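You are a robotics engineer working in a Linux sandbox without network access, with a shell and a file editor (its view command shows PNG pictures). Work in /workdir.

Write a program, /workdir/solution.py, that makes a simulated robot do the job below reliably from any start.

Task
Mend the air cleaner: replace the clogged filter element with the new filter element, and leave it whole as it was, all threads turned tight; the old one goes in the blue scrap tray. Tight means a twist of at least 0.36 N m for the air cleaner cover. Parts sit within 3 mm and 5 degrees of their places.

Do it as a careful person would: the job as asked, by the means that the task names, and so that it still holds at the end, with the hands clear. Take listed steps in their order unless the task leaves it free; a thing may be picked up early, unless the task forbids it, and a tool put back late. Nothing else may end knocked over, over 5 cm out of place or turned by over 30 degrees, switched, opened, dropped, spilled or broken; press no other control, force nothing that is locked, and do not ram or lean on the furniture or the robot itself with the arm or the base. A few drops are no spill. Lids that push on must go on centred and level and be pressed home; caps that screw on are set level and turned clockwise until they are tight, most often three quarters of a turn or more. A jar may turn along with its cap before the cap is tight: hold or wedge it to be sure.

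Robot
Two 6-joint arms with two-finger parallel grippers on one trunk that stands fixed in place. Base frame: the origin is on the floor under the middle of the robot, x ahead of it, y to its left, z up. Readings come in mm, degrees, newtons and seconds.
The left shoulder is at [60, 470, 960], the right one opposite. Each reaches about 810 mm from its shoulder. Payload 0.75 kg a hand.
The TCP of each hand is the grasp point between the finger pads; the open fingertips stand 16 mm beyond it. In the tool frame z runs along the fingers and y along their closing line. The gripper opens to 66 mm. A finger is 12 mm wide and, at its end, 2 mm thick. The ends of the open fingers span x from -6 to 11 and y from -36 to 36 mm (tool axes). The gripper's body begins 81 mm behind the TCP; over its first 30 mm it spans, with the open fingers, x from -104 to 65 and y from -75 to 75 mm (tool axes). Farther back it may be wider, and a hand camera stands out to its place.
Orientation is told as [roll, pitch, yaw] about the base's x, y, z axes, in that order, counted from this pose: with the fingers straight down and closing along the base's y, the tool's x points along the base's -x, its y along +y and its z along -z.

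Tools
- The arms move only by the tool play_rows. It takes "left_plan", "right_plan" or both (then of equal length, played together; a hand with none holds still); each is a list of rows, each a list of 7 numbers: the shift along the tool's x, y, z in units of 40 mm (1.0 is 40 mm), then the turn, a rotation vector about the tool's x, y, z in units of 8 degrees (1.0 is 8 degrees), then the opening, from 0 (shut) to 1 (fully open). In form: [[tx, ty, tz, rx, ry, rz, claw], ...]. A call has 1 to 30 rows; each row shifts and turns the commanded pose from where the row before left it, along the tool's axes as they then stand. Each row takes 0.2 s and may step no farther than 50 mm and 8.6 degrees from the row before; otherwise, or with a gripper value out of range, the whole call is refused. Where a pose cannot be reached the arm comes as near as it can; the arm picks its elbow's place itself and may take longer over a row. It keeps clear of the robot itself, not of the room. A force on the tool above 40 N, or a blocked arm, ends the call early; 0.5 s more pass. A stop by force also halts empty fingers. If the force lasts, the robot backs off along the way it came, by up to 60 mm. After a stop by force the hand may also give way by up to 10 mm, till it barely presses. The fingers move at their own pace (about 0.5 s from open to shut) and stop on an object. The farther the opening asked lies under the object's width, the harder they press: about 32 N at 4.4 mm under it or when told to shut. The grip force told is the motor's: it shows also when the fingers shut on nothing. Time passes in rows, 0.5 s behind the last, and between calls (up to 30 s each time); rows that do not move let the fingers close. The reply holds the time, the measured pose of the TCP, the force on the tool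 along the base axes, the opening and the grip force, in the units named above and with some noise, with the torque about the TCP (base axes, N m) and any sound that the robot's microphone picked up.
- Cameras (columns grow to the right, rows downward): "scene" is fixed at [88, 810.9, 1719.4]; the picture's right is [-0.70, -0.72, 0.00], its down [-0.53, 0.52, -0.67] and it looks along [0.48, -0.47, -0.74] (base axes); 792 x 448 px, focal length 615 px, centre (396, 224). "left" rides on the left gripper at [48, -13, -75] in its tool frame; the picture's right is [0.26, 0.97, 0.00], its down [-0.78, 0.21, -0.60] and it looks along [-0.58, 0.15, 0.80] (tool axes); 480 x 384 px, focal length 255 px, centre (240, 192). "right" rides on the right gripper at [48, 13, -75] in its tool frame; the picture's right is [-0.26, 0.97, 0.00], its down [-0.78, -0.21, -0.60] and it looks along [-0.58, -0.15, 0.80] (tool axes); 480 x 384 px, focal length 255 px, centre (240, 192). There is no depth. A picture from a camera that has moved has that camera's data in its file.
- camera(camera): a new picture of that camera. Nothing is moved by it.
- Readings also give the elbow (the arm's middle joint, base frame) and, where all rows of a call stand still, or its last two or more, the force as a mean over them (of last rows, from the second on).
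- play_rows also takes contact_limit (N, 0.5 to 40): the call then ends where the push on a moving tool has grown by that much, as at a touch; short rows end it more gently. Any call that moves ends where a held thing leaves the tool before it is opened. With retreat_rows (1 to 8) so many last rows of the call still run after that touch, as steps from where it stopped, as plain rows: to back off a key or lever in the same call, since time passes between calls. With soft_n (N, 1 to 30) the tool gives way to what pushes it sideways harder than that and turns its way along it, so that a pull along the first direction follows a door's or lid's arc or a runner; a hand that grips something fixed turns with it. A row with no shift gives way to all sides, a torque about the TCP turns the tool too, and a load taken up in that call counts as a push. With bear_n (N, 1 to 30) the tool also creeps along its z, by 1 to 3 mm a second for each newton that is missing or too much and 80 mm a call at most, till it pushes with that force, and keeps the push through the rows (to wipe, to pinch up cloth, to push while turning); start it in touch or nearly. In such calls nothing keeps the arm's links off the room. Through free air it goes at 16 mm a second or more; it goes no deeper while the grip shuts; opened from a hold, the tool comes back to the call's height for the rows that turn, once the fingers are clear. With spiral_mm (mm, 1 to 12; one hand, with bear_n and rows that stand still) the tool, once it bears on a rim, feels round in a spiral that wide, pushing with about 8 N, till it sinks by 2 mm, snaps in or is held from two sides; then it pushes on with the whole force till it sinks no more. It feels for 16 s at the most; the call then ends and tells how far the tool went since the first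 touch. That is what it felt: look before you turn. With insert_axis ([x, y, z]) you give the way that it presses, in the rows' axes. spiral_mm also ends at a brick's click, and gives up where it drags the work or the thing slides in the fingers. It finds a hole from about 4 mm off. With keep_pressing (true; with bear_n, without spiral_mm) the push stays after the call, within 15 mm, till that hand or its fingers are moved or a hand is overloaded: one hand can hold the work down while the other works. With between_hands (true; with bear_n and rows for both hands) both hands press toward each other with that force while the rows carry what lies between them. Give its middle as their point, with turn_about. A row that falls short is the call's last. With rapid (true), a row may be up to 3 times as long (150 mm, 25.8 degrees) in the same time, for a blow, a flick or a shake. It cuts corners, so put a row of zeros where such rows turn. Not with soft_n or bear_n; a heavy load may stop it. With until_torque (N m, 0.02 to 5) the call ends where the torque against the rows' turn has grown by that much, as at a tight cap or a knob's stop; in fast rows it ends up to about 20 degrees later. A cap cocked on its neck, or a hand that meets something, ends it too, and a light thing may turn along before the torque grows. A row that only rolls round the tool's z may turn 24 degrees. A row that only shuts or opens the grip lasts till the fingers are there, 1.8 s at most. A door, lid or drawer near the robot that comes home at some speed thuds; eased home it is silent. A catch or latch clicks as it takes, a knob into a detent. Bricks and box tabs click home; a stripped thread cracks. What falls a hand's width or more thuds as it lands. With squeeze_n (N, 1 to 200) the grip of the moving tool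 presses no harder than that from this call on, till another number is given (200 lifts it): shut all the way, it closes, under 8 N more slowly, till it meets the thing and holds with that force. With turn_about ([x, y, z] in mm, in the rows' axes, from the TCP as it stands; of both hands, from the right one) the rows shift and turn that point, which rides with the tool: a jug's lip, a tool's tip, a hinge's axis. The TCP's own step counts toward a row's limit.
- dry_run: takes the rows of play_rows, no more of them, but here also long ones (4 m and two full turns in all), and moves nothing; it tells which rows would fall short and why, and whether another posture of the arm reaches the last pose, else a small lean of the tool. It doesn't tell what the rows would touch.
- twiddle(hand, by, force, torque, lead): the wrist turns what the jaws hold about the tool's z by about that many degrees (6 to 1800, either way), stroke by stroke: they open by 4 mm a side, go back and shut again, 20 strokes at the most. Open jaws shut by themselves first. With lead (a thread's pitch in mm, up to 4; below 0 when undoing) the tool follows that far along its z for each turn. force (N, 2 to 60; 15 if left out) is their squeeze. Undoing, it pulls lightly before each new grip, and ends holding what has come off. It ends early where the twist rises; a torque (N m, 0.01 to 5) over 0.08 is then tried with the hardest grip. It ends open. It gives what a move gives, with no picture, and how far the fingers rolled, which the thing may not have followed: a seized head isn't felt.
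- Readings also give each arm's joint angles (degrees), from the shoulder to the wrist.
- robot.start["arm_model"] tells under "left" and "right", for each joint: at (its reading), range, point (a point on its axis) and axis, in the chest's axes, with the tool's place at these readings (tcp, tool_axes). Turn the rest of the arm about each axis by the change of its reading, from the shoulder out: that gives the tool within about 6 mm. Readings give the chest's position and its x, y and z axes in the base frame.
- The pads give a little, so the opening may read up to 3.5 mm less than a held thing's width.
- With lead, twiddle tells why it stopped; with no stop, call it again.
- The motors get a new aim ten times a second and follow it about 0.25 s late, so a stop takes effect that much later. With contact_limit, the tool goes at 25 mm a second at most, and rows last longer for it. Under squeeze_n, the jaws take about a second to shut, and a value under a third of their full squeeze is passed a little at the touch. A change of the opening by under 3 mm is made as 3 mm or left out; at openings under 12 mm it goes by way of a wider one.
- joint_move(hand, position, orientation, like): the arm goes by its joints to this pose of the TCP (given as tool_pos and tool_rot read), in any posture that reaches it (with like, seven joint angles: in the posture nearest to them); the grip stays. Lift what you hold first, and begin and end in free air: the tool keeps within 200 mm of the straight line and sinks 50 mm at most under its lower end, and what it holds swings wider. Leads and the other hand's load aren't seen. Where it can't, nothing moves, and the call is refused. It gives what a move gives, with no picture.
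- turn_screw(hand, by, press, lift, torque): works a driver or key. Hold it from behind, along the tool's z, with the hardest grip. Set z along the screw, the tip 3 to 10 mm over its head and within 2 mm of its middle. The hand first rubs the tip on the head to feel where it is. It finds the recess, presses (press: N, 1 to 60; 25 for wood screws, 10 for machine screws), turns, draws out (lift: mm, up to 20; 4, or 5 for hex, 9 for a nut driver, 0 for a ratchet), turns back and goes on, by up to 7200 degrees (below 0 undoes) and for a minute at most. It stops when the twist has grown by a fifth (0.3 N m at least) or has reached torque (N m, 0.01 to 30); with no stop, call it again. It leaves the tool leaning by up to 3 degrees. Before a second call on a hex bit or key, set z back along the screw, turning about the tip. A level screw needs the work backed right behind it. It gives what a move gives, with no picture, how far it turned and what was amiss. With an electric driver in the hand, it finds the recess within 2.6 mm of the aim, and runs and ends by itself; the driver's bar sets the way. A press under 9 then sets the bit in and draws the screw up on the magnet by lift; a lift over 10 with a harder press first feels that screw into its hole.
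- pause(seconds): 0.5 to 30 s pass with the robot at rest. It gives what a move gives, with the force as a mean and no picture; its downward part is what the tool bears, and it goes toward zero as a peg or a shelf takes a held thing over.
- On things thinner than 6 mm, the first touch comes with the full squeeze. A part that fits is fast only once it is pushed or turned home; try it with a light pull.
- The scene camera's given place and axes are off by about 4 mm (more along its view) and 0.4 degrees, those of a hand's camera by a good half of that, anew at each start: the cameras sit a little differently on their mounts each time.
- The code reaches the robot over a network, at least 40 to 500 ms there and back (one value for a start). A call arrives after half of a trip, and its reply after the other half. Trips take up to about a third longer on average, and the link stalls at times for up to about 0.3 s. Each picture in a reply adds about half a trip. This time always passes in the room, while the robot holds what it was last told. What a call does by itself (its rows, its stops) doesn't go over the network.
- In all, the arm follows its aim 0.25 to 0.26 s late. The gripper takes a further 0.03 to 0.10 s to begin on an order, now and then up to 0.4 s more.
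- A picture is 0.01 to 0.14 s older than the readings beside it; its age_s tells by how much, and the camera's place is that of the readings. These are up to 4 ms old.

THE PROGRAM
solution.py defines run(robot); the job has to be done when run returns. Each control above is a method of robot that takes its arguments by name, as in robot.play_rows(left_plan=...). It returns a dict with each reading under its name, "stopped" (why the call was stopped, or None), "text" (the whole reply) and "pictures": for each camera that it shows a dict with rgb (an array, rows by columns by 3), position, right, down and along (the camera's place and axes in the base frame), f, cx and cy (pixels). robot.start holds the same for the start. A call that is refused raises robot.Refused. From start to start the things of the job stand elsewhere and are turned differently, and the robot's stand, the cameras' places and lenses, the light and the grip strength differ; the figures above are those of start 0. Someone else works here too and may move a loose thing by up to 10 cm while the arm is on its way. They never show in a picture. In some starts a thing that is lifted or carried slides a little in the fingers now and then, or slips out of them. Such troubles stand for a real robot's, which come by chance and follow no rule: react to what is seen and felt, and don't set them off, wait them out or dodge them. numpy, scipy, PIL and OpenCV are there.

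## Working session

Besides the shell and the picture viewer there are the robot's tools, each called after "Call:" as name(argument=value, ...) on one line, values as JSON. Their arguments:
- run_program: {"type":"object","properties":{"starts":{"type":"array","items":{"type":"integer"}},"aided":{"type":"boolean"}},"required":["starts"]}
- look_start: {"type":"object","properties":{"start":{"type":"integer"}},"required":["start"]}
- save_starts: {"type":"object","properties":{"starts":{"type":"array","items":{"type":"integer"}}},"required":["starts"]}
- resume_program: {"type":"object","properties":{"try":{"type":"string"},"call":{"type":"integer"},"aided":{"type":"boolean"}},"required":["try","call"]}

Start 0 reads:
clock: 0.0
left_tool_pos: [295.5, 195.1, 1117.3]
left_tool_rot: [0.6, 0.4, -0.2]
left_wrist_force: [-0.6, -0.5, -1.2]
left_wrist_torque: [0.0, 0.0, 0.03]
left_gripper_width: 66.0
left_finger_force: 0.1
left_joint angles: [49.5, 2.1, 0.0, 76.4, 0.0, 102.2, 49.2]
left_elbow: [106.1, 416.1, 1258.1]
right_tool_pos: [379.4, -643.6, 1083.1]
right_tool_rot: [0.7, 1.5, -0.1]
right_wrist_force: [0.2, 0.3, 0.7]
right_wrist_torque: [-0.02, 0.0, -0.02]
right_gripper_width: 66.0
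right_finger_force: 0.1
right_joint angles: [-28.4, 2.1, 0.0, 83.1, -0.1, 96.5, -28.4]
right_elbow: [122.0, -503.9, 1257.8]
chest position: [0.0, 0.1, 959.9]
chest axes: [[1.0, -0.0004, 0.0], [0.0004, 1.0, 0.0], [0.0, 0.0, 1.0]]
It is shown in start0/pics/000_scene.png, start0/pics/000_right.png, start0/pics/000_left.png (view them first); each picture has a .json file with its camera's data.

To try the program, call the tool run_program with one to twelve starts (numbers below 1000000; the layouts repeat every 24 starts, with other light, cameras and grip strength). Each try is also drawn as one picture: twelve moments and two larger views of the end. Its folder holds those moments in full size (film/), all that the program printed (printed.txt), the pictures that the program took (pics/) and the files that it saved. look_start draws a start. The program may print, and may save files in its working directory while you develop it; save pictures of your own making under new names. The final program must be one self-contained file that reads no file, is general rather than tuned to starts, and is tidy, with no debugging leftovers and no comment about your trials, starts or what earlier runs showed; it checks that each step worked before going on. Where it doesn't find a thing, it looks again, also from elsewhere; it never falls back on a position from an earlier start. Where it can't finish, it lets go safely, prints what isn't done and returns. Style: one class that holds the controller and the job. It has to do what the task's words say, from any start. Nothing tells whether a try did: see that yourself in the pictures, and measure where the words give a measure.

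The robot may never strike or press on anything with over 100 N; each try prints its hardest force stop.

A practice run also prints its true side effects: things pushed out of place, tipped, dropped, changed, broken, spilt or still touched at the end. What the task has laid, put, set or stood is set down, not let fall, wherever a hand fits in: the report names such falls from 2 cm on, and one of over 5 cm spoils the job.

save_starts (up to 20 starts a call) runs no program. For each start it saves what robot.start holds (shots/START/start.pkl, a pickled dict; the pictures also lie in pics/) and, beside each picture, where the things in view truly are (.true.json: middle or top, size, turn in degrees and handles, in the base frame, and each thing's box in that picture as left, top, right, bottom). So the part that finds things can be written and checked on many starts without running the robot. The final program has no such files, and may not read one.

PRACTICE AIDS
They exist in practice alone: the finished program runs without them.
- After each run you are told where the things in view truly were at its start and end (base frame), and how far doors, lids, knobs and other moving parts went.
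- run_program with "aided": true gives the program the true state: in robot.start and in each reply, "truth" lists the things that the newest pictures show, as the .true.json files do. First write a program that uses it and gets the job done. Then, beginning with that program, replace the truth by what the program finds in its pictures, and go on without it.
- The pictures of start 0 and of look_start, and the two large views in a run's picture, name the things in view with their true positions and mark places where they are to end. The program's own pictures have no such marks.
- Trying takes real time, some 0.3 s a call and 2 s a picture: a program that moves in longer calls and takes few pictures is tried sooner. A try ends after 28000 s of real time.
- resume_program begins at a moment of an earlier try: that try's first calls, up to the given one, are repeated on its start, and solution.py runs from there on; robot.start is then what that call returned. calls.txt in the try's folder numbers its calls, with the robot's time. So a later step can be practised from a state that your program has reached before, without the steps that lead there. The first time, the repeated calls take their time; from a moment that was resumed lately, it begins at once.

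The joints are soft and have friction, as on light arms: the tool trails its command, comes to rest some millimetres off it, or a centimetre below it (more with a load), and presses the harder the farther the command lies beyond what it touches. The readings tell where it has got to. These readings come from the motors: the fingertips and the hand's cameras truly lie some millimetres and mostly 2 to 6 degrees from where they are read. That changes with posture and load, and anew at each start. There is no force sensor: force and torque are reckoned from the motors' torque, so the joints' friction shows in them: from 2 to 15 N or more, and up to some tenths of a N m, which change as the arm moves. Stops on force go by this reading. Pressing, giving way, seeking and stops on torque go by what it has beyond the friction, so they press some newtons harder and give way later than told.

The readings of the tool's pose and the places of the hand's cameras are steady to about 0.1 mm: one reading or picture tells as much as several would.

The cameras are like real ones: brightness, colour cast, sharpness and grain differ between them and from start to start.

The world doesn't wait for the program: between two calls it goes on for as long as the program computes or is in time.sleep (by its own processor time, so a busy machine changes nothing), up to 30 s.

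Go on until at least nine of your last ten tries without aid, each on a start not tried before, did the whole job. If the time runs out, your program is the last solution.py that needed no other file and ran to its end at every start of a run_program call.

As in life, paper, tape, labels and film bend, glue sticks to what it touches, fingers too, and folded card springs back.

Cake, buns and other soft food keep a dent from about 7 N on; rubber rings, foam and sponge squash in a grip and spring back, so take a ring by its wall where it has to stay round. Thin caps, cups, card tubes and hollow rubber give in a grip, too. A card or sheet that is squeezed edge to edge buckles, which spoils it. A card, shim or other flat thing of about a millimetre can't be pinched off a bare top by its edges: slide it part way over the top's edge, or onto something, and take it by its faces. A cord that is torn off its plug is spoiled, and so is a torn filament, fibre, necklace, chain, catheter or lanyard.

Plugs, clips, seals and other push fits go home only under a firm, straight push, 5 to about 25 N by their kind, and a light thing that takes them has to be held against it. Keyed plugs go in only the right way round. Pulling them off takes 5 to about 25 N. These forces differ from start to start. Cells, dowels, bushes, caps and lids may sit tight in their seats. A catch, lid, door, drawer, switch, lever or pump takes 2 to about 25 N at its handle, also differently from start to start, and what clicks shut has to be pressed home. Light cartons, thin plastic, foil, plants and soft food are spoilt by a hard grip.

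```bash
cd /workdir; ls -laR . | head -50; cat start0/pics/*.json; nproc; free -g; python3 -V; pip list 2>/dev/null | head -50
```

```text
.:
total 16
drwxr-xr-x  4 agent agent 4096 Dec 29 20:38 .
drwxr-xr-x 22 root  root  4096 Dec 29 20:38 ..
drwxr-xr-x  2 agent agent 4096 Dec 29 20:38 pics
drwxr-xr-x  3 agent agent 4096 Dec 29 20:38 start0

./pics:
total 8
drwxr-xr-x 2 agent agent 4096 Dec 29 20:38 .
drwxr-xr-x 4 agent agent 4096 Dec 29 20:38 ..

./start0:
total 12
drwxr-xr-x 3 agent agent 4096 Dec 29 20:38 .
drwxr-xr-x 4 agent agent 4096 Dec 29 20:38 ..
drwxr-xr-x 2 agent agent 4096 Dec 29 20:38 pics

./start0/pics:
total 904
drwxr-xr-x 2 agent agent   4096 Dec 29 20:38 .
drwxr-xr-x 3 agent agent   4096 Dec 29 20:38 ..
-rw-r--r-- 1 agent agent    193 Jan  1  1970 000_left.json
-rw-r--r-- 1 agent agent 216424 Jan  1  1970 000_left.png
-rw-r--r-- 1 agent agent    197 Jan  1  1970 000_right.json
-rw-r--r-- 1 agent agent 237275 Jan  1  1970 000_right.png
-rw-r--r-- 1 agent agent    195 Jan  1  1970 000_scene.json
-rw-r--r-- 1 agent agent 449578 Jan  1  1970 000_scene.png
{"position": [248.6, 181.5, 1192.1], "right": [-0.2529, 0.9674, 0.0134], "down": [0.781, 0.1959, 0.5931], "along": [0.5711, 0.1604, -0.805], "f": 254.7, "cx": 240.0, "cy": 192.0, "age_s": 0.05}{"position": [332.9, -632.6, 1159.3], "right": [0.2581, 0.9661, 0.0056], "down": [0.7902, -0.2145, 0.574], "along": [0.5557, -0.1437, -0.8188], "f": 254.7, "cx": 240.0, "cy": 192.0, "age_s": 0.023}{"position": [88.0, 810.9, 1719.4], "right": [-0.6971, -0.717, 0.0], "down": [-0.5319, 0.5172, -0.6705], "along": [0.4807, -0.4674, -0.7419], "f": 615.4, "cx": 396.0, "cy": 224.0, "age_s": 0.091}2
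               total        used        free      shared  buff/cache   available
Mem:               3           0           3           0           0           3
Swap:              0           0           0
Python 3.13.15
```

View /workdir/start0/pics/000_scene.png

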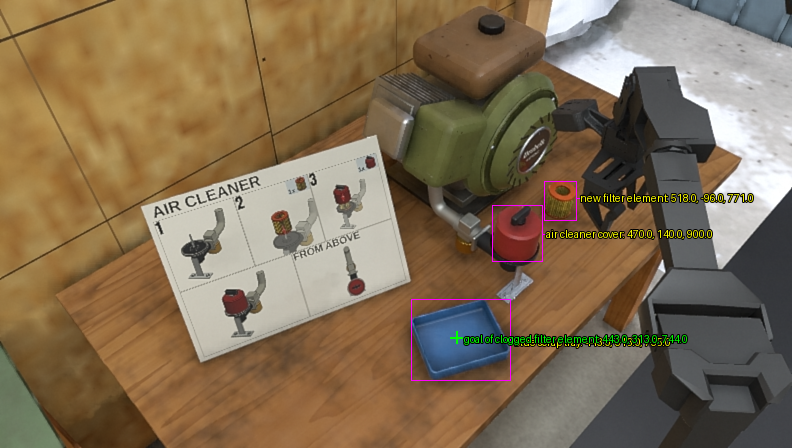

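View /workdir/start0/pics/000_right.png

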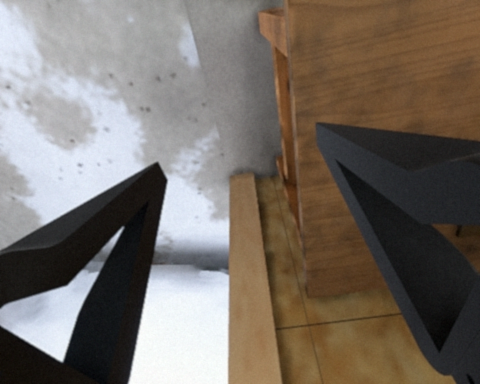

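View /workdir/start0/pics/000_left.png

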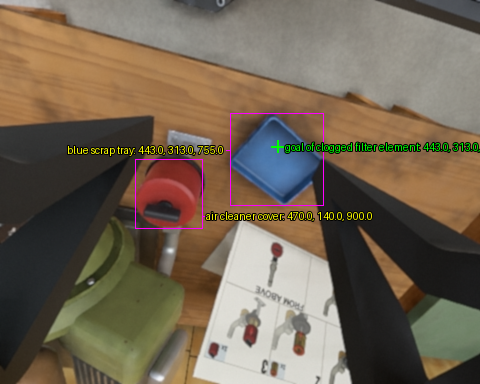

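Call:
save_starts(starts=[0,1,2,3,4,5,6,7,8,9,10,11,12,13,14,15,16,17,18,19])

```text
shots/0: start.pkl, pics/000_scene.true.json, pics/000_right.true.json, pics/000_left.true.json
shots/1: start.pkl, pics/000_scene.true.json, pics/000_right.true.json, pics/000_left.true.json
shots/2: start.pkl, pics/000_scene.true.json, pics/000_right.true.json, pics/000_left.true.json
shots/3: start.pkl, pics/000_scene.true.json, pics/000_right.true.json, pics/000_left.true.json
shots/4: start.pkl, pics/000_scene.true.json, pics/000_right.true.json, pics/000_left.true.json
shots/5: start.pkl, pics/000_scene.true.json, pics/000_right.true.json, pics/000_left.true.json
shots/6: start.pkl, pics/000_scene.true.json, pics/000_right.true.json, pics/000_left.true.json
shots/7: start.pkl, pics/000_scene.true.json, pics/000_right.true.json, pics/000_left.true.json
shots/8: start.pkl, pics/000_scene.true.json, pics/000_right.true.json, pics/000_left.true.json
shots/9: start.pkl, pics/000_scene.true.json, pics/000_right.true.json, pics/000_left.true.json
shots/10: start.pkl, pics/000_scene.true.json, pics/000_right.true.json, pics/000_left.true.json
shots/11: start.pkl, pics/000_scene.true.json, pics/000_right.true.json, pics/000_left.true.json
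shots/12: start.pkl, pics/000_scene.true.json, pics/000_right.true.json, pics/000_left.true.json
shots/13: start.pkl, pics/000_scene.true.json, pics/000_right.true.json, pics/000_left.true.json
shots/14: start.pkl, pics/000_scene.true.json, pics/000_right.true.json, pics/000_left.true.json
shots/15: start.pkl, pics/000_scene.true.json, pics/000_right.true.json, pics/000_left.true.json
shots/16: start.pkl, pics/000_scene.true.json, pics/000_right.true.json, pics/000_left.true.json
shots/17: start.pkl, pics/000_scene.true.json, pics/000_right.true.json, pics/000_left.true.json
shots/18: start.pkl, pics/000_scene.true.json, pics/000_right.true.json, pics/000_left.true.json
shots/19: start.pkl, pics/000_scene.true.json, pics/000_right.true.json, pics/000_left.true.json
```

```bash
cd /workdir; ls shots shots/0 shots/0/pics pics| head -80; cat shots/0/pics/*scene*.true.json; python3 -c "
import pickle
d=pickle.load(open('shots/0/start.pkl','rb'))
for k,v in d.items():
    if k!='pictures': print(k,':',v)
"; python3 -c "import cv2,scipy,numpy;print(cv2.__version__,scipy.__version__,numpy.__version__)"
```

```text
pics:

shots:
0
1
10
11
12
13
14
15
16
17
18
19
2
3
4
5
6
7
8
9

shots/0:
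pics
start.pkl

shots/0/pics:
000_left.json
000_left.png
000_left.true.json
000_right.json
000_right.png
000_right.true.json
000_scene.json
000_scene.png
000_scene.true.json
{"time_s": 0.0, "things": [{"name": "new filter element", "centre": [518.0, -96.0, 771.0], "size": [58.0, 58.0, 62.0], "yaw": -20.0, "tilt": 0, "foot_top_z": [740.0, 802.0], "box": [544, 181, 576, 220]}, {"name": "air cleaner cover", "centre": [470.0, 140.0, 900.0], "size": [82.0, 82.0, 88.0], "yaw": -90.0, "tilt": 0, "foot_top_z": [856.0, 944.0], "box": [492, 205, 542, 261]}, {"name": "intake scrap", "top": [443.0, 313.0, 744.0], "size": [144.0, 114.0], "yaw": -117.0}, {"name": "blue scrap tray", "centre": [443.0, 313.0, 755.0], "size": [150.0, 120.0, 30.0], "yaw": -117.0, "tilt": 0, "foot_top_z": [740.0, 770.0], "box": [411, 299, 510, 380]}]}stopped : None
text : clock: 0.0
left_tool_pos: [295.5, 195.1, 1117.3]
left_tool_rot: [0.6, 0.4, -0.2]
left_wrist_force: [-0.6, -0.5, -1.2]
left_wrist_torque: [0.0, 0.0, 0.03]
left_gripper_width: 66.0
left_finger_force: 0.1
left_joint angles: [49.5, 2.1, 0.0, 76.4, 0.0, 102.2, 49.2]
left_elbow: [106.1, 416.1, 1258.1]
right_tool_pos: [379.4, -643.6, 1083.1]
right_tool_rot: [0.7, 1.5, -0.1]
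right_wrist_force: [0.2, 0.3, 0.7]
right_wrist_torque: [-0.02, 0.0, -0.02]
right_gripper_width: 66.0
right_finger_force: 0.1
right_joint angles: [-28.4, 2.1, 0.0, 83.1, -0.1, 96.5, -28.4]
right_elbow: [122.0, -503.9, 1257.8]
chest position: [0.0, 0.1, 959.9]
chest axes: [[1.0, -0.0004, 0.0], [0.0004, 1.0, 0.0], [0.0, 0.0, 1.0]]
clock : 0.0
left_tool_pos : [295.5, 195.1, 1117.3]
left_tool_rot : [0.6, 0.4, -0.2]
left_wrist_force : [-0.6, -0.5, -1.2]
left_wrist_torque : [0.0, 0.0, 0.03]
left_gripper_width : 66.0
left_finger_force : 0.1
left_joint angles : [49.5, 2.1, 0.0, 76.4, 0.0, 102.2, 49.2]
left_elbow : [106.1, 416.1, 1258.1]
right_tool_pos : [379.4, -643.6, 1083.1]
right_tool_rot : [0.7, 1.5, -0.1]
right_wrist_force : [0.2, 0.3, 0.7]
right_wrist_torque : [-0.02, 0.0, -0.02]
right_gripper_width : 66.0
right_finger_force : 0.1
right_joint angles : [-28.4, 2.1, 0.0, 83.1, -0.1, 96.5, -28.4]
right_elbow : [122.0, -503.9, 1257.8]
chest position : [0.0, 0.1, 959.9]
chest axes : [[1.0, -0.0004, 0.0], [0.0004, 1.0, 0.0], [0.0, 0.0, 1.0]]
arm_model : {'left': {'at': [49.46, 2.12, 0.01, 76.44, -0.04, 102.24, 49.24], 'range': [[-175.0, 175.0], [-104.0, 70.0], [0.0, 0.0], [2.0, 178.0], [-175.0, 175.0], [-105.0, 126.0], [-175.0, 175.0]], 'point': [[60.0, 470.0, -48.0], [60.0, 470.0, 0.0], [60.0, 470.0, 0.0], [105.9, 416.3, 297.6], [233.3, 267.4, 337.3], [297.0, 192.9, 357.1], [296.1, 194.0, 252.4]], 'axis': [[0.0, 0.0, -1.0], [0.76, 0.6499, 0.0], [0.0, 0.0, 0.0], [0.76, 0.6499, 0.0], [-0.637, 0.7449, -0.1984], [0.7599, 0.6501, 0.0008], [0.0084, -0.011, 0.9999]], 'slides': [False, False, False, False, False, False, False], 'tcp': [295.4, 195.1, 157.4], 'tool_axes': [[-1.0, 0.003, 0.0077], [0.0031, 0.9999, 0.011], [-0.0076, 0.011, -0.9999]]}, 'right': {'at': [-28.41, 2.09, 0.01, 83.08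, -0.13, 96.49, -28.35], 'range': [[-175.0, 175.0], [-104.0, 70.0], [0.0, 0.0], [2.0, 178.0], [-175.0, 175.0], [-105.0, 126.0], [-175.0, 175.0]], 'point': [[60.0, -470.0, -48.1], [60.0, -470.0, 0.0], [60.0, -470.0, 0.0], [122.0, -503.5, 297.6], [297.3, -598.3, 314.4], [384.9, -645.7, 322.9], [382.1, -644.5, 218.2]], 'axis': [[0.0, 0.0, 1.0], [0.4758, 0.8796, 0.0], [0.0, 0.0, 0.0], [0.4758, 0.8796, 0.0], [0.8765, -0.4741, 0.0841], [0.4759, 0.8795, -0.0022], [-0.0266, 0.0119, -0.9996]], 'slides': [False, False, False, False, False, False, False], 'tcp': [379.7, -643.4, 123.2], 'tool_axes': [[-0.9997, 0.0019, 0.0258], [0.0022, 0.9999, 0.0118], [-0.0258, 0.0119, -0.9996]]}}
4.12.0 1.16.1 2.3.5
```

Call:
save_starts(starts=[20,21,22,23,24,25,26,27,28,29,30,31,32,33,34,35,36,37,38,39])

```text
shots/20: start.pkl, pics/000_scene.true.json, pics/000_right.true.json, pics/000_left.true.json
shots/21: start.pkl, pics/000_scene.true.json, pics/000_right.true.json, pics/000_left.true.json
shots/22: start.pkl, pics/000_scene.true.json, pics/000_right.true.json, pics/000_left.true.json
shots/23: start.pkl, pics/000_scene.true.json, pics/000_right.true.json, pics/000_left.true.json
shots/24: start.pkl, pics/000_scene.true.json, pics/000_right.true.json, pics/000_left.true.json
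shots/25: start.pkl, pics/000_scene.true.json, pics/000_right.true.json, pics/000_left.true.json
shots/26: start.pkl, pics/000_scene.true.json, pics/000_right.true.json, pics/000_left.true.json
shots/27: start.pkl, pics/000_scene.true.json, pics/000_right.true.json, pics/000_left.true.json
shots/28: start.pkl, pics/000_scene.true.json, pics/000_right.true.json, pics/000_left.true.json
shots/29: start.pkl, pics/000_scene.true.json, pics/000_right.true.json, pics/000_left.true.json
shots/30: start.pkl, pics/000_scene.true.json, pics/000_right.true.json, pics/000_left.true.json
shots/31: start.pkl, pics/000_scene.true.json, pics/000_right.true.json, pics/000_left.true.json
shots/32: start.pkl, pics/000_scene.true.json, pics/000_right.true.json, pics/000_left.true.json
shots/33: start.pkl, pics/000_scene.true.json, pics/000_right.true.json, pics/000_left.true.json
shots/34: start.pkl, pics/000_scene.true.json, pics/000_right.true.json, pics/000_left.true.json
shots/35: start.pkl, pics/000_scene.true.json, pics/000_right.true.json, pics/000_left.true.json
shots/36: start.pkl, pics/000_scene.true.json, pics/000_right.true.json, pics/000_left.true.json
shots/37: start.pkl, pics/000_scene.true.json, pics/000_right.true.json, pics/000_left.true.json
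shots/38: start.pkl, pics/000_scene.true.json, pics/000_right.true.json, pics/000_left.true.json
shots/39: start.pkl, pics/000_scene.true.json, pics/000_right.true.json, pics/000_left.true.json
```

```bash
cd /workdir; mkdir -p dev; cat > dev/ov.py <<'E'
import pickle,json,numpy as np,cv2
for s in range(40):
    d=pickle.load(open(f'shots/{s}/start.pkl','rb'))
    T={}
    for c in ['scene','left','right']:
        for t in json.load(open(f'shots/{s}/pics/000_{c}.true.json'))['things']:
            T.setdefault(t['name'],t)
    p=d['pictures']['scene']
    print(s,np.round(p['position']),round(p['f']),p['rgb'].shape,'L',d['left_tool_pos'],'R',d['right_tool_pos'],d['chest position'])
    for k,t in T.items():
        if k!='intake scrap':print('     ',k,t.get('centre'),t['size'],t['yaw'],t.get('foot_top_z'))
for g in range(4):
    ims=[]
    for s in range(g*6,g*6+6):
        d=pickle.load(open(f'shots/{s}/start.pkl','rb'))
        im=np.ascontiguousarray(d['pictures']['scene']['rgb'][:,:,::-1])
        im=cv2.resize(im,(792,448))
        cv2.putText(im,str(s),(10,30),0,1,(0,255,255),2)
        ims.append(im)
    cv2.imwrite(f'dev/m{g}.jpg',np.vstack([np.hstack(ims[i:i+2]) for i in (0,2,4)]))
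E
python3 dev/ov.py
```

```text
0 [  88.  811. 1719.] 615 (448, 792, 3) L [295.5, 195.1, 1117.3] R [379.4, -643.6, 1083.1] [0.0, 0.1, 959.9]
      new filter element [518.0, -96.0, 771.0] [58.0, 58.0, 62.0] -20.0 [740.0, 802.0]
      air cleaner cover [470.0, 140.0, 900.0] [82.0, 82.0, 88.0] -90.0 [856.0, 944.0]
      blue scrap tray [443.0, 313.0, 755.0] [150.0, 120.0, 30.0] -117.0 [740.0, 770.0]
1 [-679. 1147. 1922.] 615 (448, 792, 3) L [307.3, 175.0, 1093.2] R [276.8, -81.8, 1092.6] [0.0, -0.0, 960.1]
      new filter element [288.0, -180.0, 771.0] [58.0, 58.0, 62.0] -71.0 [740.0, 802.0]
      air cleaner cover [370.0, 40.0, 900.0] [82.0, 82.0, 88.0] -90.0 [856.0, 944.0]
      blue scrap tray [454.0, 310.0, 755.0] [150.0, 120.0, 30.0] -120.0 [740.0, 770.0]
2 [   5.  906. 1804.] 615 (448, 792, 3) L [286.9, 32.7, 1092.1] R [338.6, -244.7, 1093.6] [-0.1, 0.0, 960.1]
      new filter element [511.0, -83.0, 771.0] [58.0, 58.0, 62.0] 1.0 [740.0, 802.0]
      air cleaner cover [370.0, -160.0, 900.0] [82.0, 82.0, 88.0] -90.0 [856.0, 944.0]
      blue scrap tray [343.0, 94.0, 755.0] [150.0, 120.0, 30.0] -71.0 [740.0, 770.0]
3 [ 216.  972. 1530.] 496 (448, 792, 3) L [303.8, 181.3, 1093.6] R [285.2, -44.3, 1091.8] [-0.0, 0.0, 959.9]
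      new filter element [384.0, 112.0, 771.0] [58.0, 58.0, 62.0] 146.0 [740.0, 802.0]
      air cleaner cover [420.0, 40.0, 900.0] [82.0, 82.0, 88.0] -90.0 [856.0, 944.0]
      blue scrap tray [389.0, 274.0, 755.0] [150.0, 120.0, 30.0] -60.0 [740.0, 770.0]
4 [ -314. -1173.  2257.] 615 (448, 792, 3) L [310.9, 169.5, 1093.3] R [366.9, -665.0, 1083.8] [0.2, 0.2, 960.0]
      new filter element [546.0, -169.0, 771.0] [58.0, 58.0, 62.0] 18.0 [740.0, 802.0]
      air cleaner cover [470.0, 90.0, 900.0] [82.0, 82.0, 88.0] -90.0 [856.0, 944.0]
      blue scrap tray [448.0, 364.0, 755.0] [150.0, 120.0, 30.0] -108.0 [740.0, 770.0]
5 [ 142. -572. 1601.] 531 (448, 792, 3) L [302.9, 183.2, 1094.0] R [279.3, -70.2, 1092.3] [0.1, -0.1, 960.3]
      new filter element [321.0, -203.0, 771.0] [58.0, 58.0, 62.0] -136.0 [740.0, 802.0]
      air cleaner cover [370.0, 40.0, 900.0] [82.0, 82.0, 88.0] -90.0 [856.0, 944.0]
      blue scrap tray [435.0, 205.0, 755.0] [150.0, 120.0, 30.0] -69.0 [740.0, 770.0]
6 [-190.  822. 1960.] 615 (448, 792, 3) L [331.6, 293.4, 1093.8] R [285.1, -45.7, 1092.1] [-0.0, -0.1, 959.8]
      new filter element [364.0, -117.0, 771.0] [58.0, 58.0, 62.0] -116.0 [740.0, 802.0]
      air cleaner cover [320.0, 90.0, 900.0] [82.0, 82.0, 88.0] -90.0 [856.0, 944.0]
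      blue scrap tray [439.0, 373.0, 755.0] [150.0, 120.0, 30.0] -65.0 [740.0, 770.0]
7 [-663.  970. 2029.] 615 (448, 792, 3) L [285.8, 208.6, 1120.8] R [278.4, -76.9, 1116.2] [0.0, 0.1, 959.8]
      new filter element [353.0, -155.0, 771.0] [58.0, 58.0, 62.0] -7.0 [740.0, 802.0]
      air cleaner cover [370.0, 90.0, 900.0] [82.0, 82.0, 88.0] -90.0 [856.0, 944.0]
      blue scrap tray [400.0, 235.0, 755.0] [150.0, 120.0, 30.0] -122.0 [740.0, 770.0]
8 [ 149.  985. 1499.] 584 (448, 792, 3) L [293.6, 198.0, 1146.7] R [272.3, -95.9, 1092.1] [0.1, 0.3, 959.9]
      new filter element [358.0, -148.0, 771.0] [58.0, 58.0, 62.0] -43.0 [740.0, 802.0]
      air cleaner cover [370.0, 40.0, 900.0] [82.0, 82.0, 88.0] -90.0 [856.0, 944.0]
      blue scrap tray [389.0, 248.0, 755.0] [150.0, 120.0, 30.0] -60.0 [740.0, 770.0]
9 [ -99.  378. 1719.] 615 (448, 792, 3) L [309.8, 170.7, 1093.2] R [282.9, -57.3, 1092.7] [-0.0, 0.1, 959.9]
      new filter element [276.0, -174.0, 771.0] [58.0, 58.0, 62.0] 22.0 [740.0, 802.0]
      air cleaner cover [370.0, 40.0, 900.0] [82.0, 82.0, 88.0] -90.0 [856.0, 944.0]
      blue scrap tray [383.0, 253.0, 755.0] [150.0, 120.0, 30.0] -52.0 [740.0, 770.0]
10 [ 325.  730. 1671.] 528 (448, 792, 3) L [271.1, 100.1, 1093.2] R [308.5, -172.7, 1093.7] [0.2, 0.1, 960.0]
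      new filter element [373.0, -243.0, 771.0] [58.0, 58.0, 62.0] 169.0 [740.0, 802.0]
      air cleaner cover [370.0, -10.0, 900.0] [82.0, 82.0, 88.0] -90.0 [856.0, 944.0]
      blue scrap tray [375.0, 172.0, 755.0] [150.0, 120.0, 30.0] -85.0 [740.0, 770.0]
11 [  10.  852. 1468.] 615 (448, 792, 3) L [312.9, 165.1, 1123.2] R [280.1, -71.5, 1112.5] [-0.2, 0.1, 960.0]
      new filter element [409.0, -143.0, 771.0] [58.0, 58.0, 62.0] 45.0 [740.0, 802.0]
      air cleaner cover [370.0, 40.0, 900.0] [82.0, 82.0, 88.0] -90.0 [856.0, 944.0]
      blue scrap tray [383.0, 236.0, 755.0] [150.0, 120.0, 30.0] -118.0 [740.0, 770.0]
12 [ -55.  936. 1978.] 615 (448, 792, 3) L [306.8, 176.7, 1093.3] R [272.9, -92.7, 1092.6] [-0.0, -0.1, 960.0]
      new filter element [320.0, -164.0, 771.0] [58.0, 58.0, 62.0] -167.0 [740.0, 802.0]
      air cleaner cover [370.0, 40.0, 900.0] [82.0, 82.0, 88.0] -90.0 [856.0, 944.0]
      blue scrap tray [457.0, 166.0, 755.0] [150.0, 120.0, 30.0] -115.0 [740.0, 770.0]
13 [-259. -329. 1548.] 614 (448, 792, 3) L [331.9, 254.3, 1094.1] R [283.5, -56.2, 1092.4] [0.3, -0.2, 959.9]
      new filter element [393.0, -170.0, 771.0] [58.0, 58.0, 62.0] -32.0 [740.0, 802.0]
      air cleaner cover [370.0, 140.0, 900.0] [82.0, 82.0, 88.0] -90.0 [856.0, 944.0]
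      blue scrap tray [330.0, 339.0, 755.0] [150.0, 120.0, 30.0] -98.0 [740.0, 770.0]
14 [ 111.  613. 1662.] 529 (448, 792, 3) L [264.5, 116.5, 1092.8] R [258.5, -128.9, 1120.4] [0.1, -0.1, 960.2]
      new filter element [481.0, -295.0, 771.0] [58.0, 58.0, 62.0] -92.0 [740.0, 802.0]
      air cleaner cover [420.0, 40.0, 900.0] [82.0, 82.0, 88.0] -90.0 [856.0, 944.0]
      blue scrap tray [411.0, 164.0, 755.0] [150.0, 120.0, 30.0] -97.0 [740.0, 770.0]
15 [ 144.  817. 1635.] 601 (448, 792, 3) L [304.7, 179.5, 1092.8] R [267.6, -107.2, 1092.9] [0.1, -0.1, 959.9]
      new filter element [321.0, -202.0, 771.0] [58.0, 58.0, 62.0] -87.0 [740.0, 802.0]
      air cleaner cover [370.0, 40.0, 900.0] [82.0, 82.0, 88.0] -90.0 [856.0, 944.0]
      blue scrap tray [455.0, 179.0, 755.0] [150.0, 120.0, 30.0] -53.0 [740.0, 770.0]
16 [  93. -594. 1441.] 567 (448, 792, 3) L [267.7, 108.7, 1093.1] R [268.6, -105.7, 1092.9] [0.2, 0.0, 960.0]
      new filter element [429.0, -142.0, 771.0] [58.0, 58.0, 62.0] -25.0 [740.0, 802.0]
      air cleaner cover [370.0, -10.0, 900.0] [82.0, 82.0, 88.0] -90.0 [856.0, 944.0]
      blue scrap tray [403.0, 185.0, 755.0] [150.0, 120.0, 30.0] -116.0 [740.0, 770.0]
17 [  10.  895. 1988.] 615 (448, 792, 3) L [302.3, 184.2, 1135.2] R [286.1, -38.0, 1092.2] [0.1, -0.1, 960.1]
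      new filter element [446.0, -31.0, 771.0] [58.0, 58.0, 62.0] -149.0 [740.0, 802.0]
      air cleaner cover [420.0, 90.0, 900.0] [82.0, 82.0, 88.0] -90.0 [856.0, 944.0]
      blue scrap tray [393.0, 302.0, 755.0] [150.0, 120.0, 30.0] -94.0 [740.0, 770.0]
18 [-106. -539. 1176.] 574 (448, 792, 3) L [310.4, 170.2, 1093.4] R [285.5, -42.2, 1092.1] [-0.0, 0.1, 959.9]
      new filter element [425.0, -123.0, 771.0] [58.0, 58.0, 62.0] -33.0 [740.0, 802.0]
      air cleaner cover [370.0, 40.0, 900.0] [82.0, 82.0, 88.0] -90.0 [856.0, 944.0]
      blue scrap tray [356.0, 315.0, 755.0] [150.0, 120.0, 30.0] -96.0 [740.0, 770.0]
      air cleaner leaflet [567.0, 419.0, 873.0] [420.0, 193.0, 265.0] -92.0 [740.0, 1005.0]
19 [ 441. -644. 1585.] 615 (448, 792, 3) L [275.2, 87.2, 1116.5] R [310.6, -168.4, 1093.7] [0.1, 0.0, 959.8]
      new filter element [331.0, -226.0, 771.0] [58.0, 58.0, 62.0] -150.0 [740.0, 802.0]
      air cleaner cover [420.0, -60.0, 900.0] [82.0, 82.0, 88.0] -90.0 [856.0, 944.0]
      blue scrap tray [389.0, 145.0, 755.0] [150.0, 120.0, 30.0] -103.0 [740.0, 770.0]
20 [-250. 1318. 1967.] 615 (448, 792, 3) L [297.3, 192.6, 1093.4] R [287.5, -26.0, 1092.1] [-0.1, -0.1, 959.9]
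      new filter element [455.0, -138.0, 771.0] [58.0, 58.0, 62.0] -119.0 [740.0, 802.0]
      air cleaner cover [420.0, 140.0, 900.0] [82.0, 82.0, 88.0] -90.0 [856.0, 944.0]
      blue scrap tray [390.0, 310.0, 755.0] [150.0, 120.0, 30.0] -58.0 [740.0, 770.0]
21 [ 214. 1223. 1734.] 615 (448, 792, 3) L [315.3, 159.2, 1092.9] R [278.0, -77.9, 1116.6] [-0.1, 0.2, 960.1]
      new filter element [419.0, -215.0, 771.0] [58.0, 58.0, 62.0] 26.0 [740.0, 802.0]
      air cleaner cover [420.0, 40.0, 900.0] [82.0, 82.0, 88.0] -90.0 [856.0, 944.0]
      blue scrap tray [381.0, 212.0, 755.0] [150.0, 120.0, 30.0] -78.0 [740.0, 770.0]
22 [-127.  125. 2158.] 615 (448, 792, 3) L [275.5, 87.5, 1092.1] R [301.9, -183.3, 1136.4] [0.3, -0.1, 960.0]
      new filter element [430.0, -350.0, 771.0] [58.0, 58.0, 62.0] 179.0 [740.0, 802.0]
      air cleaner cover [370.0, -60.0, 900.0] [82.0, 82.0, 88.0] -90.0 [856.0, 944.0]
      blue scrap tray [365.0, 191.0, 755.0] [150.0, 120.0, 30.0] -104.0 [740.0, 770.0]
23 [-178. -365. 1521.] 574 (448, 792, 3) L [309.0, 171.4, 1130.2] R [274.8, -87.5, 1092.8] [-0.1, -0.0, 960.0]
      new filter element [315.0, -122.0, 771.0] [58.0, 58.0, 62.0] 34.0 [740.0, 802.0]
      air cleaner cover [370.0, 40.0, 900.0] [82.0, 82.0, 88.0] -90.0 [856.0, 944.0]
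      blue scrap tray [373.0, 256.0, 755.0] [150.0, 120.0, 30.0] -96.0 [740.0, 770.0]
24 [ 197. 1964. 2337.] 615 (448, 792, 3) L [279.3, 218.0, 1142.7] R [301.0, -470.6, 1157.1] [0.1, -0.0, 959.9]
      new filter element [518.0, -96.0, 771.0] [58.0, 58.0, 62.0] -20.0 [740.0, 802.0]
      air cleaner cover [470.0, 140.0, 900.0] [82.0, 82.0, 88.0] -90.0 [856.0, 944.0]
      blue scrap tray [443.0, 313.0, 755.0] [150.0, 120.0, 30.0] -117.0 [740.0, 770.0]
25 [ 160.  962. 1459.] 600 (448, 792, 3) L [303.2, 182.2, 1093.2] R [274.3, -88.8, 1092.7] [-0.0, 0.2, 959.9]
      new filter element [288.0, -180.0, 771.0] [58.0, 58.0, 62.0] -71.0 [740.0, 802.0]
      air cleaner cover [370.0, 40.0, 900.0] [82.0, 82.0, 88.0] -90.0 [856.0, 944.0]
      blue scrap tray [454.0, 310.0, 755.0] [150.0, 120.0, 30.0] -120.0 [740.0, 770.0]
26 [ -63. -488. 1596.] 615 (448, 792, 3) L [279.3, 73.3, 1092.3] R [316.4, -273.1, 1137.6] [-0.1, -0.2, 959.9]
      new filter element [511.0, -83.0, 771.0] [58.0, 58.0, 62.0] 1.0 [740.0, 802.0]
      air cleaner cover [370.0, -160.0, 900.0] [82.0, 82.0, 88.0] -90.0 [856.0, 944.0]
      blue scrap tray [343.0, 94.0, 755.0] [150.0, 120.0, 30.0] -71.0 [740.0, 770.0]
27 [ 290.  965. 1558.] 469 (448, 792, 3) L [278.2, 219.2, 1133.9] R [286.8, -34.0, 1092.2] [-0.1, 0.0, 959.9]
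      new filter element [384.0, 111.0, 771.0] [58.0, 58.0, 62.0] 146.0 [740.0, 802.0]
      air cleaner cover [420.0, 40.0, 900.0] [82.0, 82.0, 88.0] -90.0 [856.0, 944.0]
      blue scrap tray [389.0, 274.0, 755.0] [150.0, 120.0, 30.0] -60.0 [740.0, 770.0]
28 [ 176.  665. 1675.] 553 (448, 792, 3) L [309.9, 171.1, 1093.4] R [281.2, -64.6, 1092.5] [0.1, 0.1, 960.1]
      new filter element [546.0, -169.0, 771.0] [58.0, 58.0, 62.0] 18.0 [740.0, 802.0]
      air cleaner cover [470.0, 90.0, 900.0] [82.0, 82.0, 88.0] -90.0 [856.0, 944.0]
      blue scrap tray [448.0, 365.0, 755.0] [150.0, 120.0, 30.0] -108.0 [740.0, 770.0]
29 [ 206. -506. 1689.] 509 (448, 792, 3) L [309.9, 171.0, 1093.6] R [278.5, -73.9, 1092.7] [0.1, -0.2, 959.9]
      new filter element [321.0, -203.0, 771.0] [58.0, 58.0, 62.0] -136.0 [740.0, 802.0]
      air cleaner cover [370.0, 40.0, 900.0] [82.0, 82.0, 88.0] -90.0 [856.0, 944.0]
      blue scrap tray [435.0, 205.0, 755.0] [150.0, 120.0, 30.0] -69.0 [740.0, 770.0]
30 [ 189.  898. 1564.] 615 (448, 792, 3) L [316.3, 274.6, 1150.9] R [286.4, -32.3, 1091.8] [0.0, -0.0, 959.9]
      new filter element [364.0, -118.0, 771.0] [58.0, 58.0, 62.0] -116.0 [740.0, 802.0]
      air cleaner cover [320.0, 90.0, 900.0] [82.0, 82.0, 88.0] -90.0 [856.0, 944.0]
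      blue scrap tray [439.0, 373.0, 755.0] [150.0, 120.0, 30.0] -65.0 [740.0, 770.0]
31 [-134.  765. 1991.] 615 (448, 792, 3) L [327.5, 259.6, 1093.8] R [284.4, -49.3, 1092.3] [0.1, 0.1, 960.0]
      new filter element [353.0, -155.0, 771.0] [58.0, 58.0, 62.0] -7.0 [740.0, 802.0]
      air cleaner cover [370.0, 90.0, 900.0] [82.0, 82.0, 88.0] -90.0 [856.0, 944.0]
      blue scrap tray [400.0, 235.0, 755.0] [150.0, 120.0, 30.0] -122.0 [740.0, 770.0]
32 [ 136.  954. 2038.] 615 (448, 792, 3) L [261.9, 123.4, 1093.0] R [279.4, -71.5, 1092.6] [-0.1, -0.1, 960.0]
      new filter element [358.0, -148.0, 771.0] [58.0, 58.0, 62.0] -43.0 [740.0, 802.0]
      air cleaner cover [370.0, 40.0, 900.0] [82.0, 82.0, 88.0] -90.0 [856.0, 944.0]
      blue scrap tray [389.0, 248.0, 755.0] [150.0, 120.0, 30.0] -60.0 [740.0, 770.0]
33 [-625.  591. 2228.] 615 (448, 792, 3) L [294.2, 196.8, 1093.5] R [277.6, -77.6, 1093.1] [0.1, 0.0, 960.0]
      new filter element [276.0, -174.0, 771.0] [58.0, 58.0, 62.0] 22.0 [740.0, 802.0]
      air cleaner cover [370.0, 40.0, 900.0] [82.0, 82.0, 88.0] -90.0 [856.0, 944.0]
      blue scrap tray [383.0, 253.0, 755.0] [150.0, 120.0, 30.0] -52.0 [740.0, 770.0]
34 [ 287. 1070. 1816.] 615 (448, 792, 3) L [261.7, 122.8, 1114.9] R [305.8, -177.2, 1093.2] [0.1, 0.0, 959.9]
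      new filter element [373.0, -243.0, 771.0] [58.0, 58.0, 62.0] 169.0 [740.0, 802.0]
      air cleaner cover [370.0, -10.0, 900.0] [82.0, 82.0, 88.0] -90.0 [856.0, 944.0]
      blue scrap tray [375.0, 173.0, 755.0] [150.0, 120.0, 30.0] -85.0 [740.0, 770.0]
35 [-181. 1387. 1973.] 615 (448, 792, 3) L [312.5, 165.2, 1093.5] R [282.5, -60.3, 1092.4] [-0.2, 0.0, 959.9]
      new filter element [409.0, -143.0, 771.0] [58.0, 58.0, 62.0] 45.0 [740.0, 802.0]
      air cleaner cover [370.0, 40.0, 900.0] [82.0, 82.0, 88.0] -90.0 [856.0, 944.0]
      blue scrap tray [383.0, 236.0, 755.0] [150.0, 120.0, 30.0] -118.0 [740.0, 770.0]
36 [ 182.  933. 1555.] 564 (448, 792, 3) L [306.2, 177.0, 1093.3] R [261.5, -121.9, 1093.0] [0.0, -0.1, 960.0]
      new filter element [320.0, -164.0, 771.0] [58.0, 58.0, 62.0] -167.0 [740.0, 802.0]
      air cleaner cover [370.0, 40.0, 900.0] [82.0, 82.0, 88.0] -90.0 [856.0, 944.0]
      blue scrap tray [457.0, 166.0, 755.0] [150.0, 120.0, 30.0] -115.0 [740.0, 770.0]
37 [-364. -324. 1712.] 615 (448, 792, 3) L [297.4, 294.8, 1171.6] R [300.8, -470.2, 1157.2] [-0.1, 0.2, 960.0]
      new filter element [393.0, -170.0, 771.0] [58.0, 58.0, 62.0] -32.0 [740.0, 802.0]
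      air cleaner cover [370.0, 140.0, 900.0] [82.0, 82.0, 88.0] -90.0 [856.0, 944.0]
      blue scrap tray [330.0, 339.0, 755.0] [150.0, 120.0, 30.0] -98.0 [740.0, 770.0]
38 [  66.  706. 1549.] 514 (448, 792, 3) L [258.9, 128.9, 1093.2] R [267.8, -108.3, 1093.1] [0.0, 0.1, 959.9]
      new filter element [481.0, -295.0, 771.0] [58.0, 58.0, 62.0] -92.0 [740.0, 802.0]
      air cleaner cover [420.0, 40.0, 900.0] [82.0, 82.0, 88.0] -90.0 [856.0, 944.0]
      blue scrap tray [411.0, 164.0, 755.0] [150.0, 120.0, 30.0] -97.0 [740.0, 770.0]
39 [ 193. 1100. 1868.] 615 (448, 792, 3) L [308.9, 171.7, 1135.2] R [269.0, -103.6, 1092.9] [-0.1, 0.1, 960.2]
      new filter element [321.0, -202.0, 771.0] [58.0, 58.0, 62.0] -87.0 [740.0, 802.0]
      air cleaner cover [370.0, 40.0, 900.0] [82.0, 82.0, 88.0] -90.0 [856.0, 944.0]
      blue scrap tray [455.0, 179.0, 755.0] [150.0, 120.0, 30.0] -53.0 [740.0, 770.0]
```

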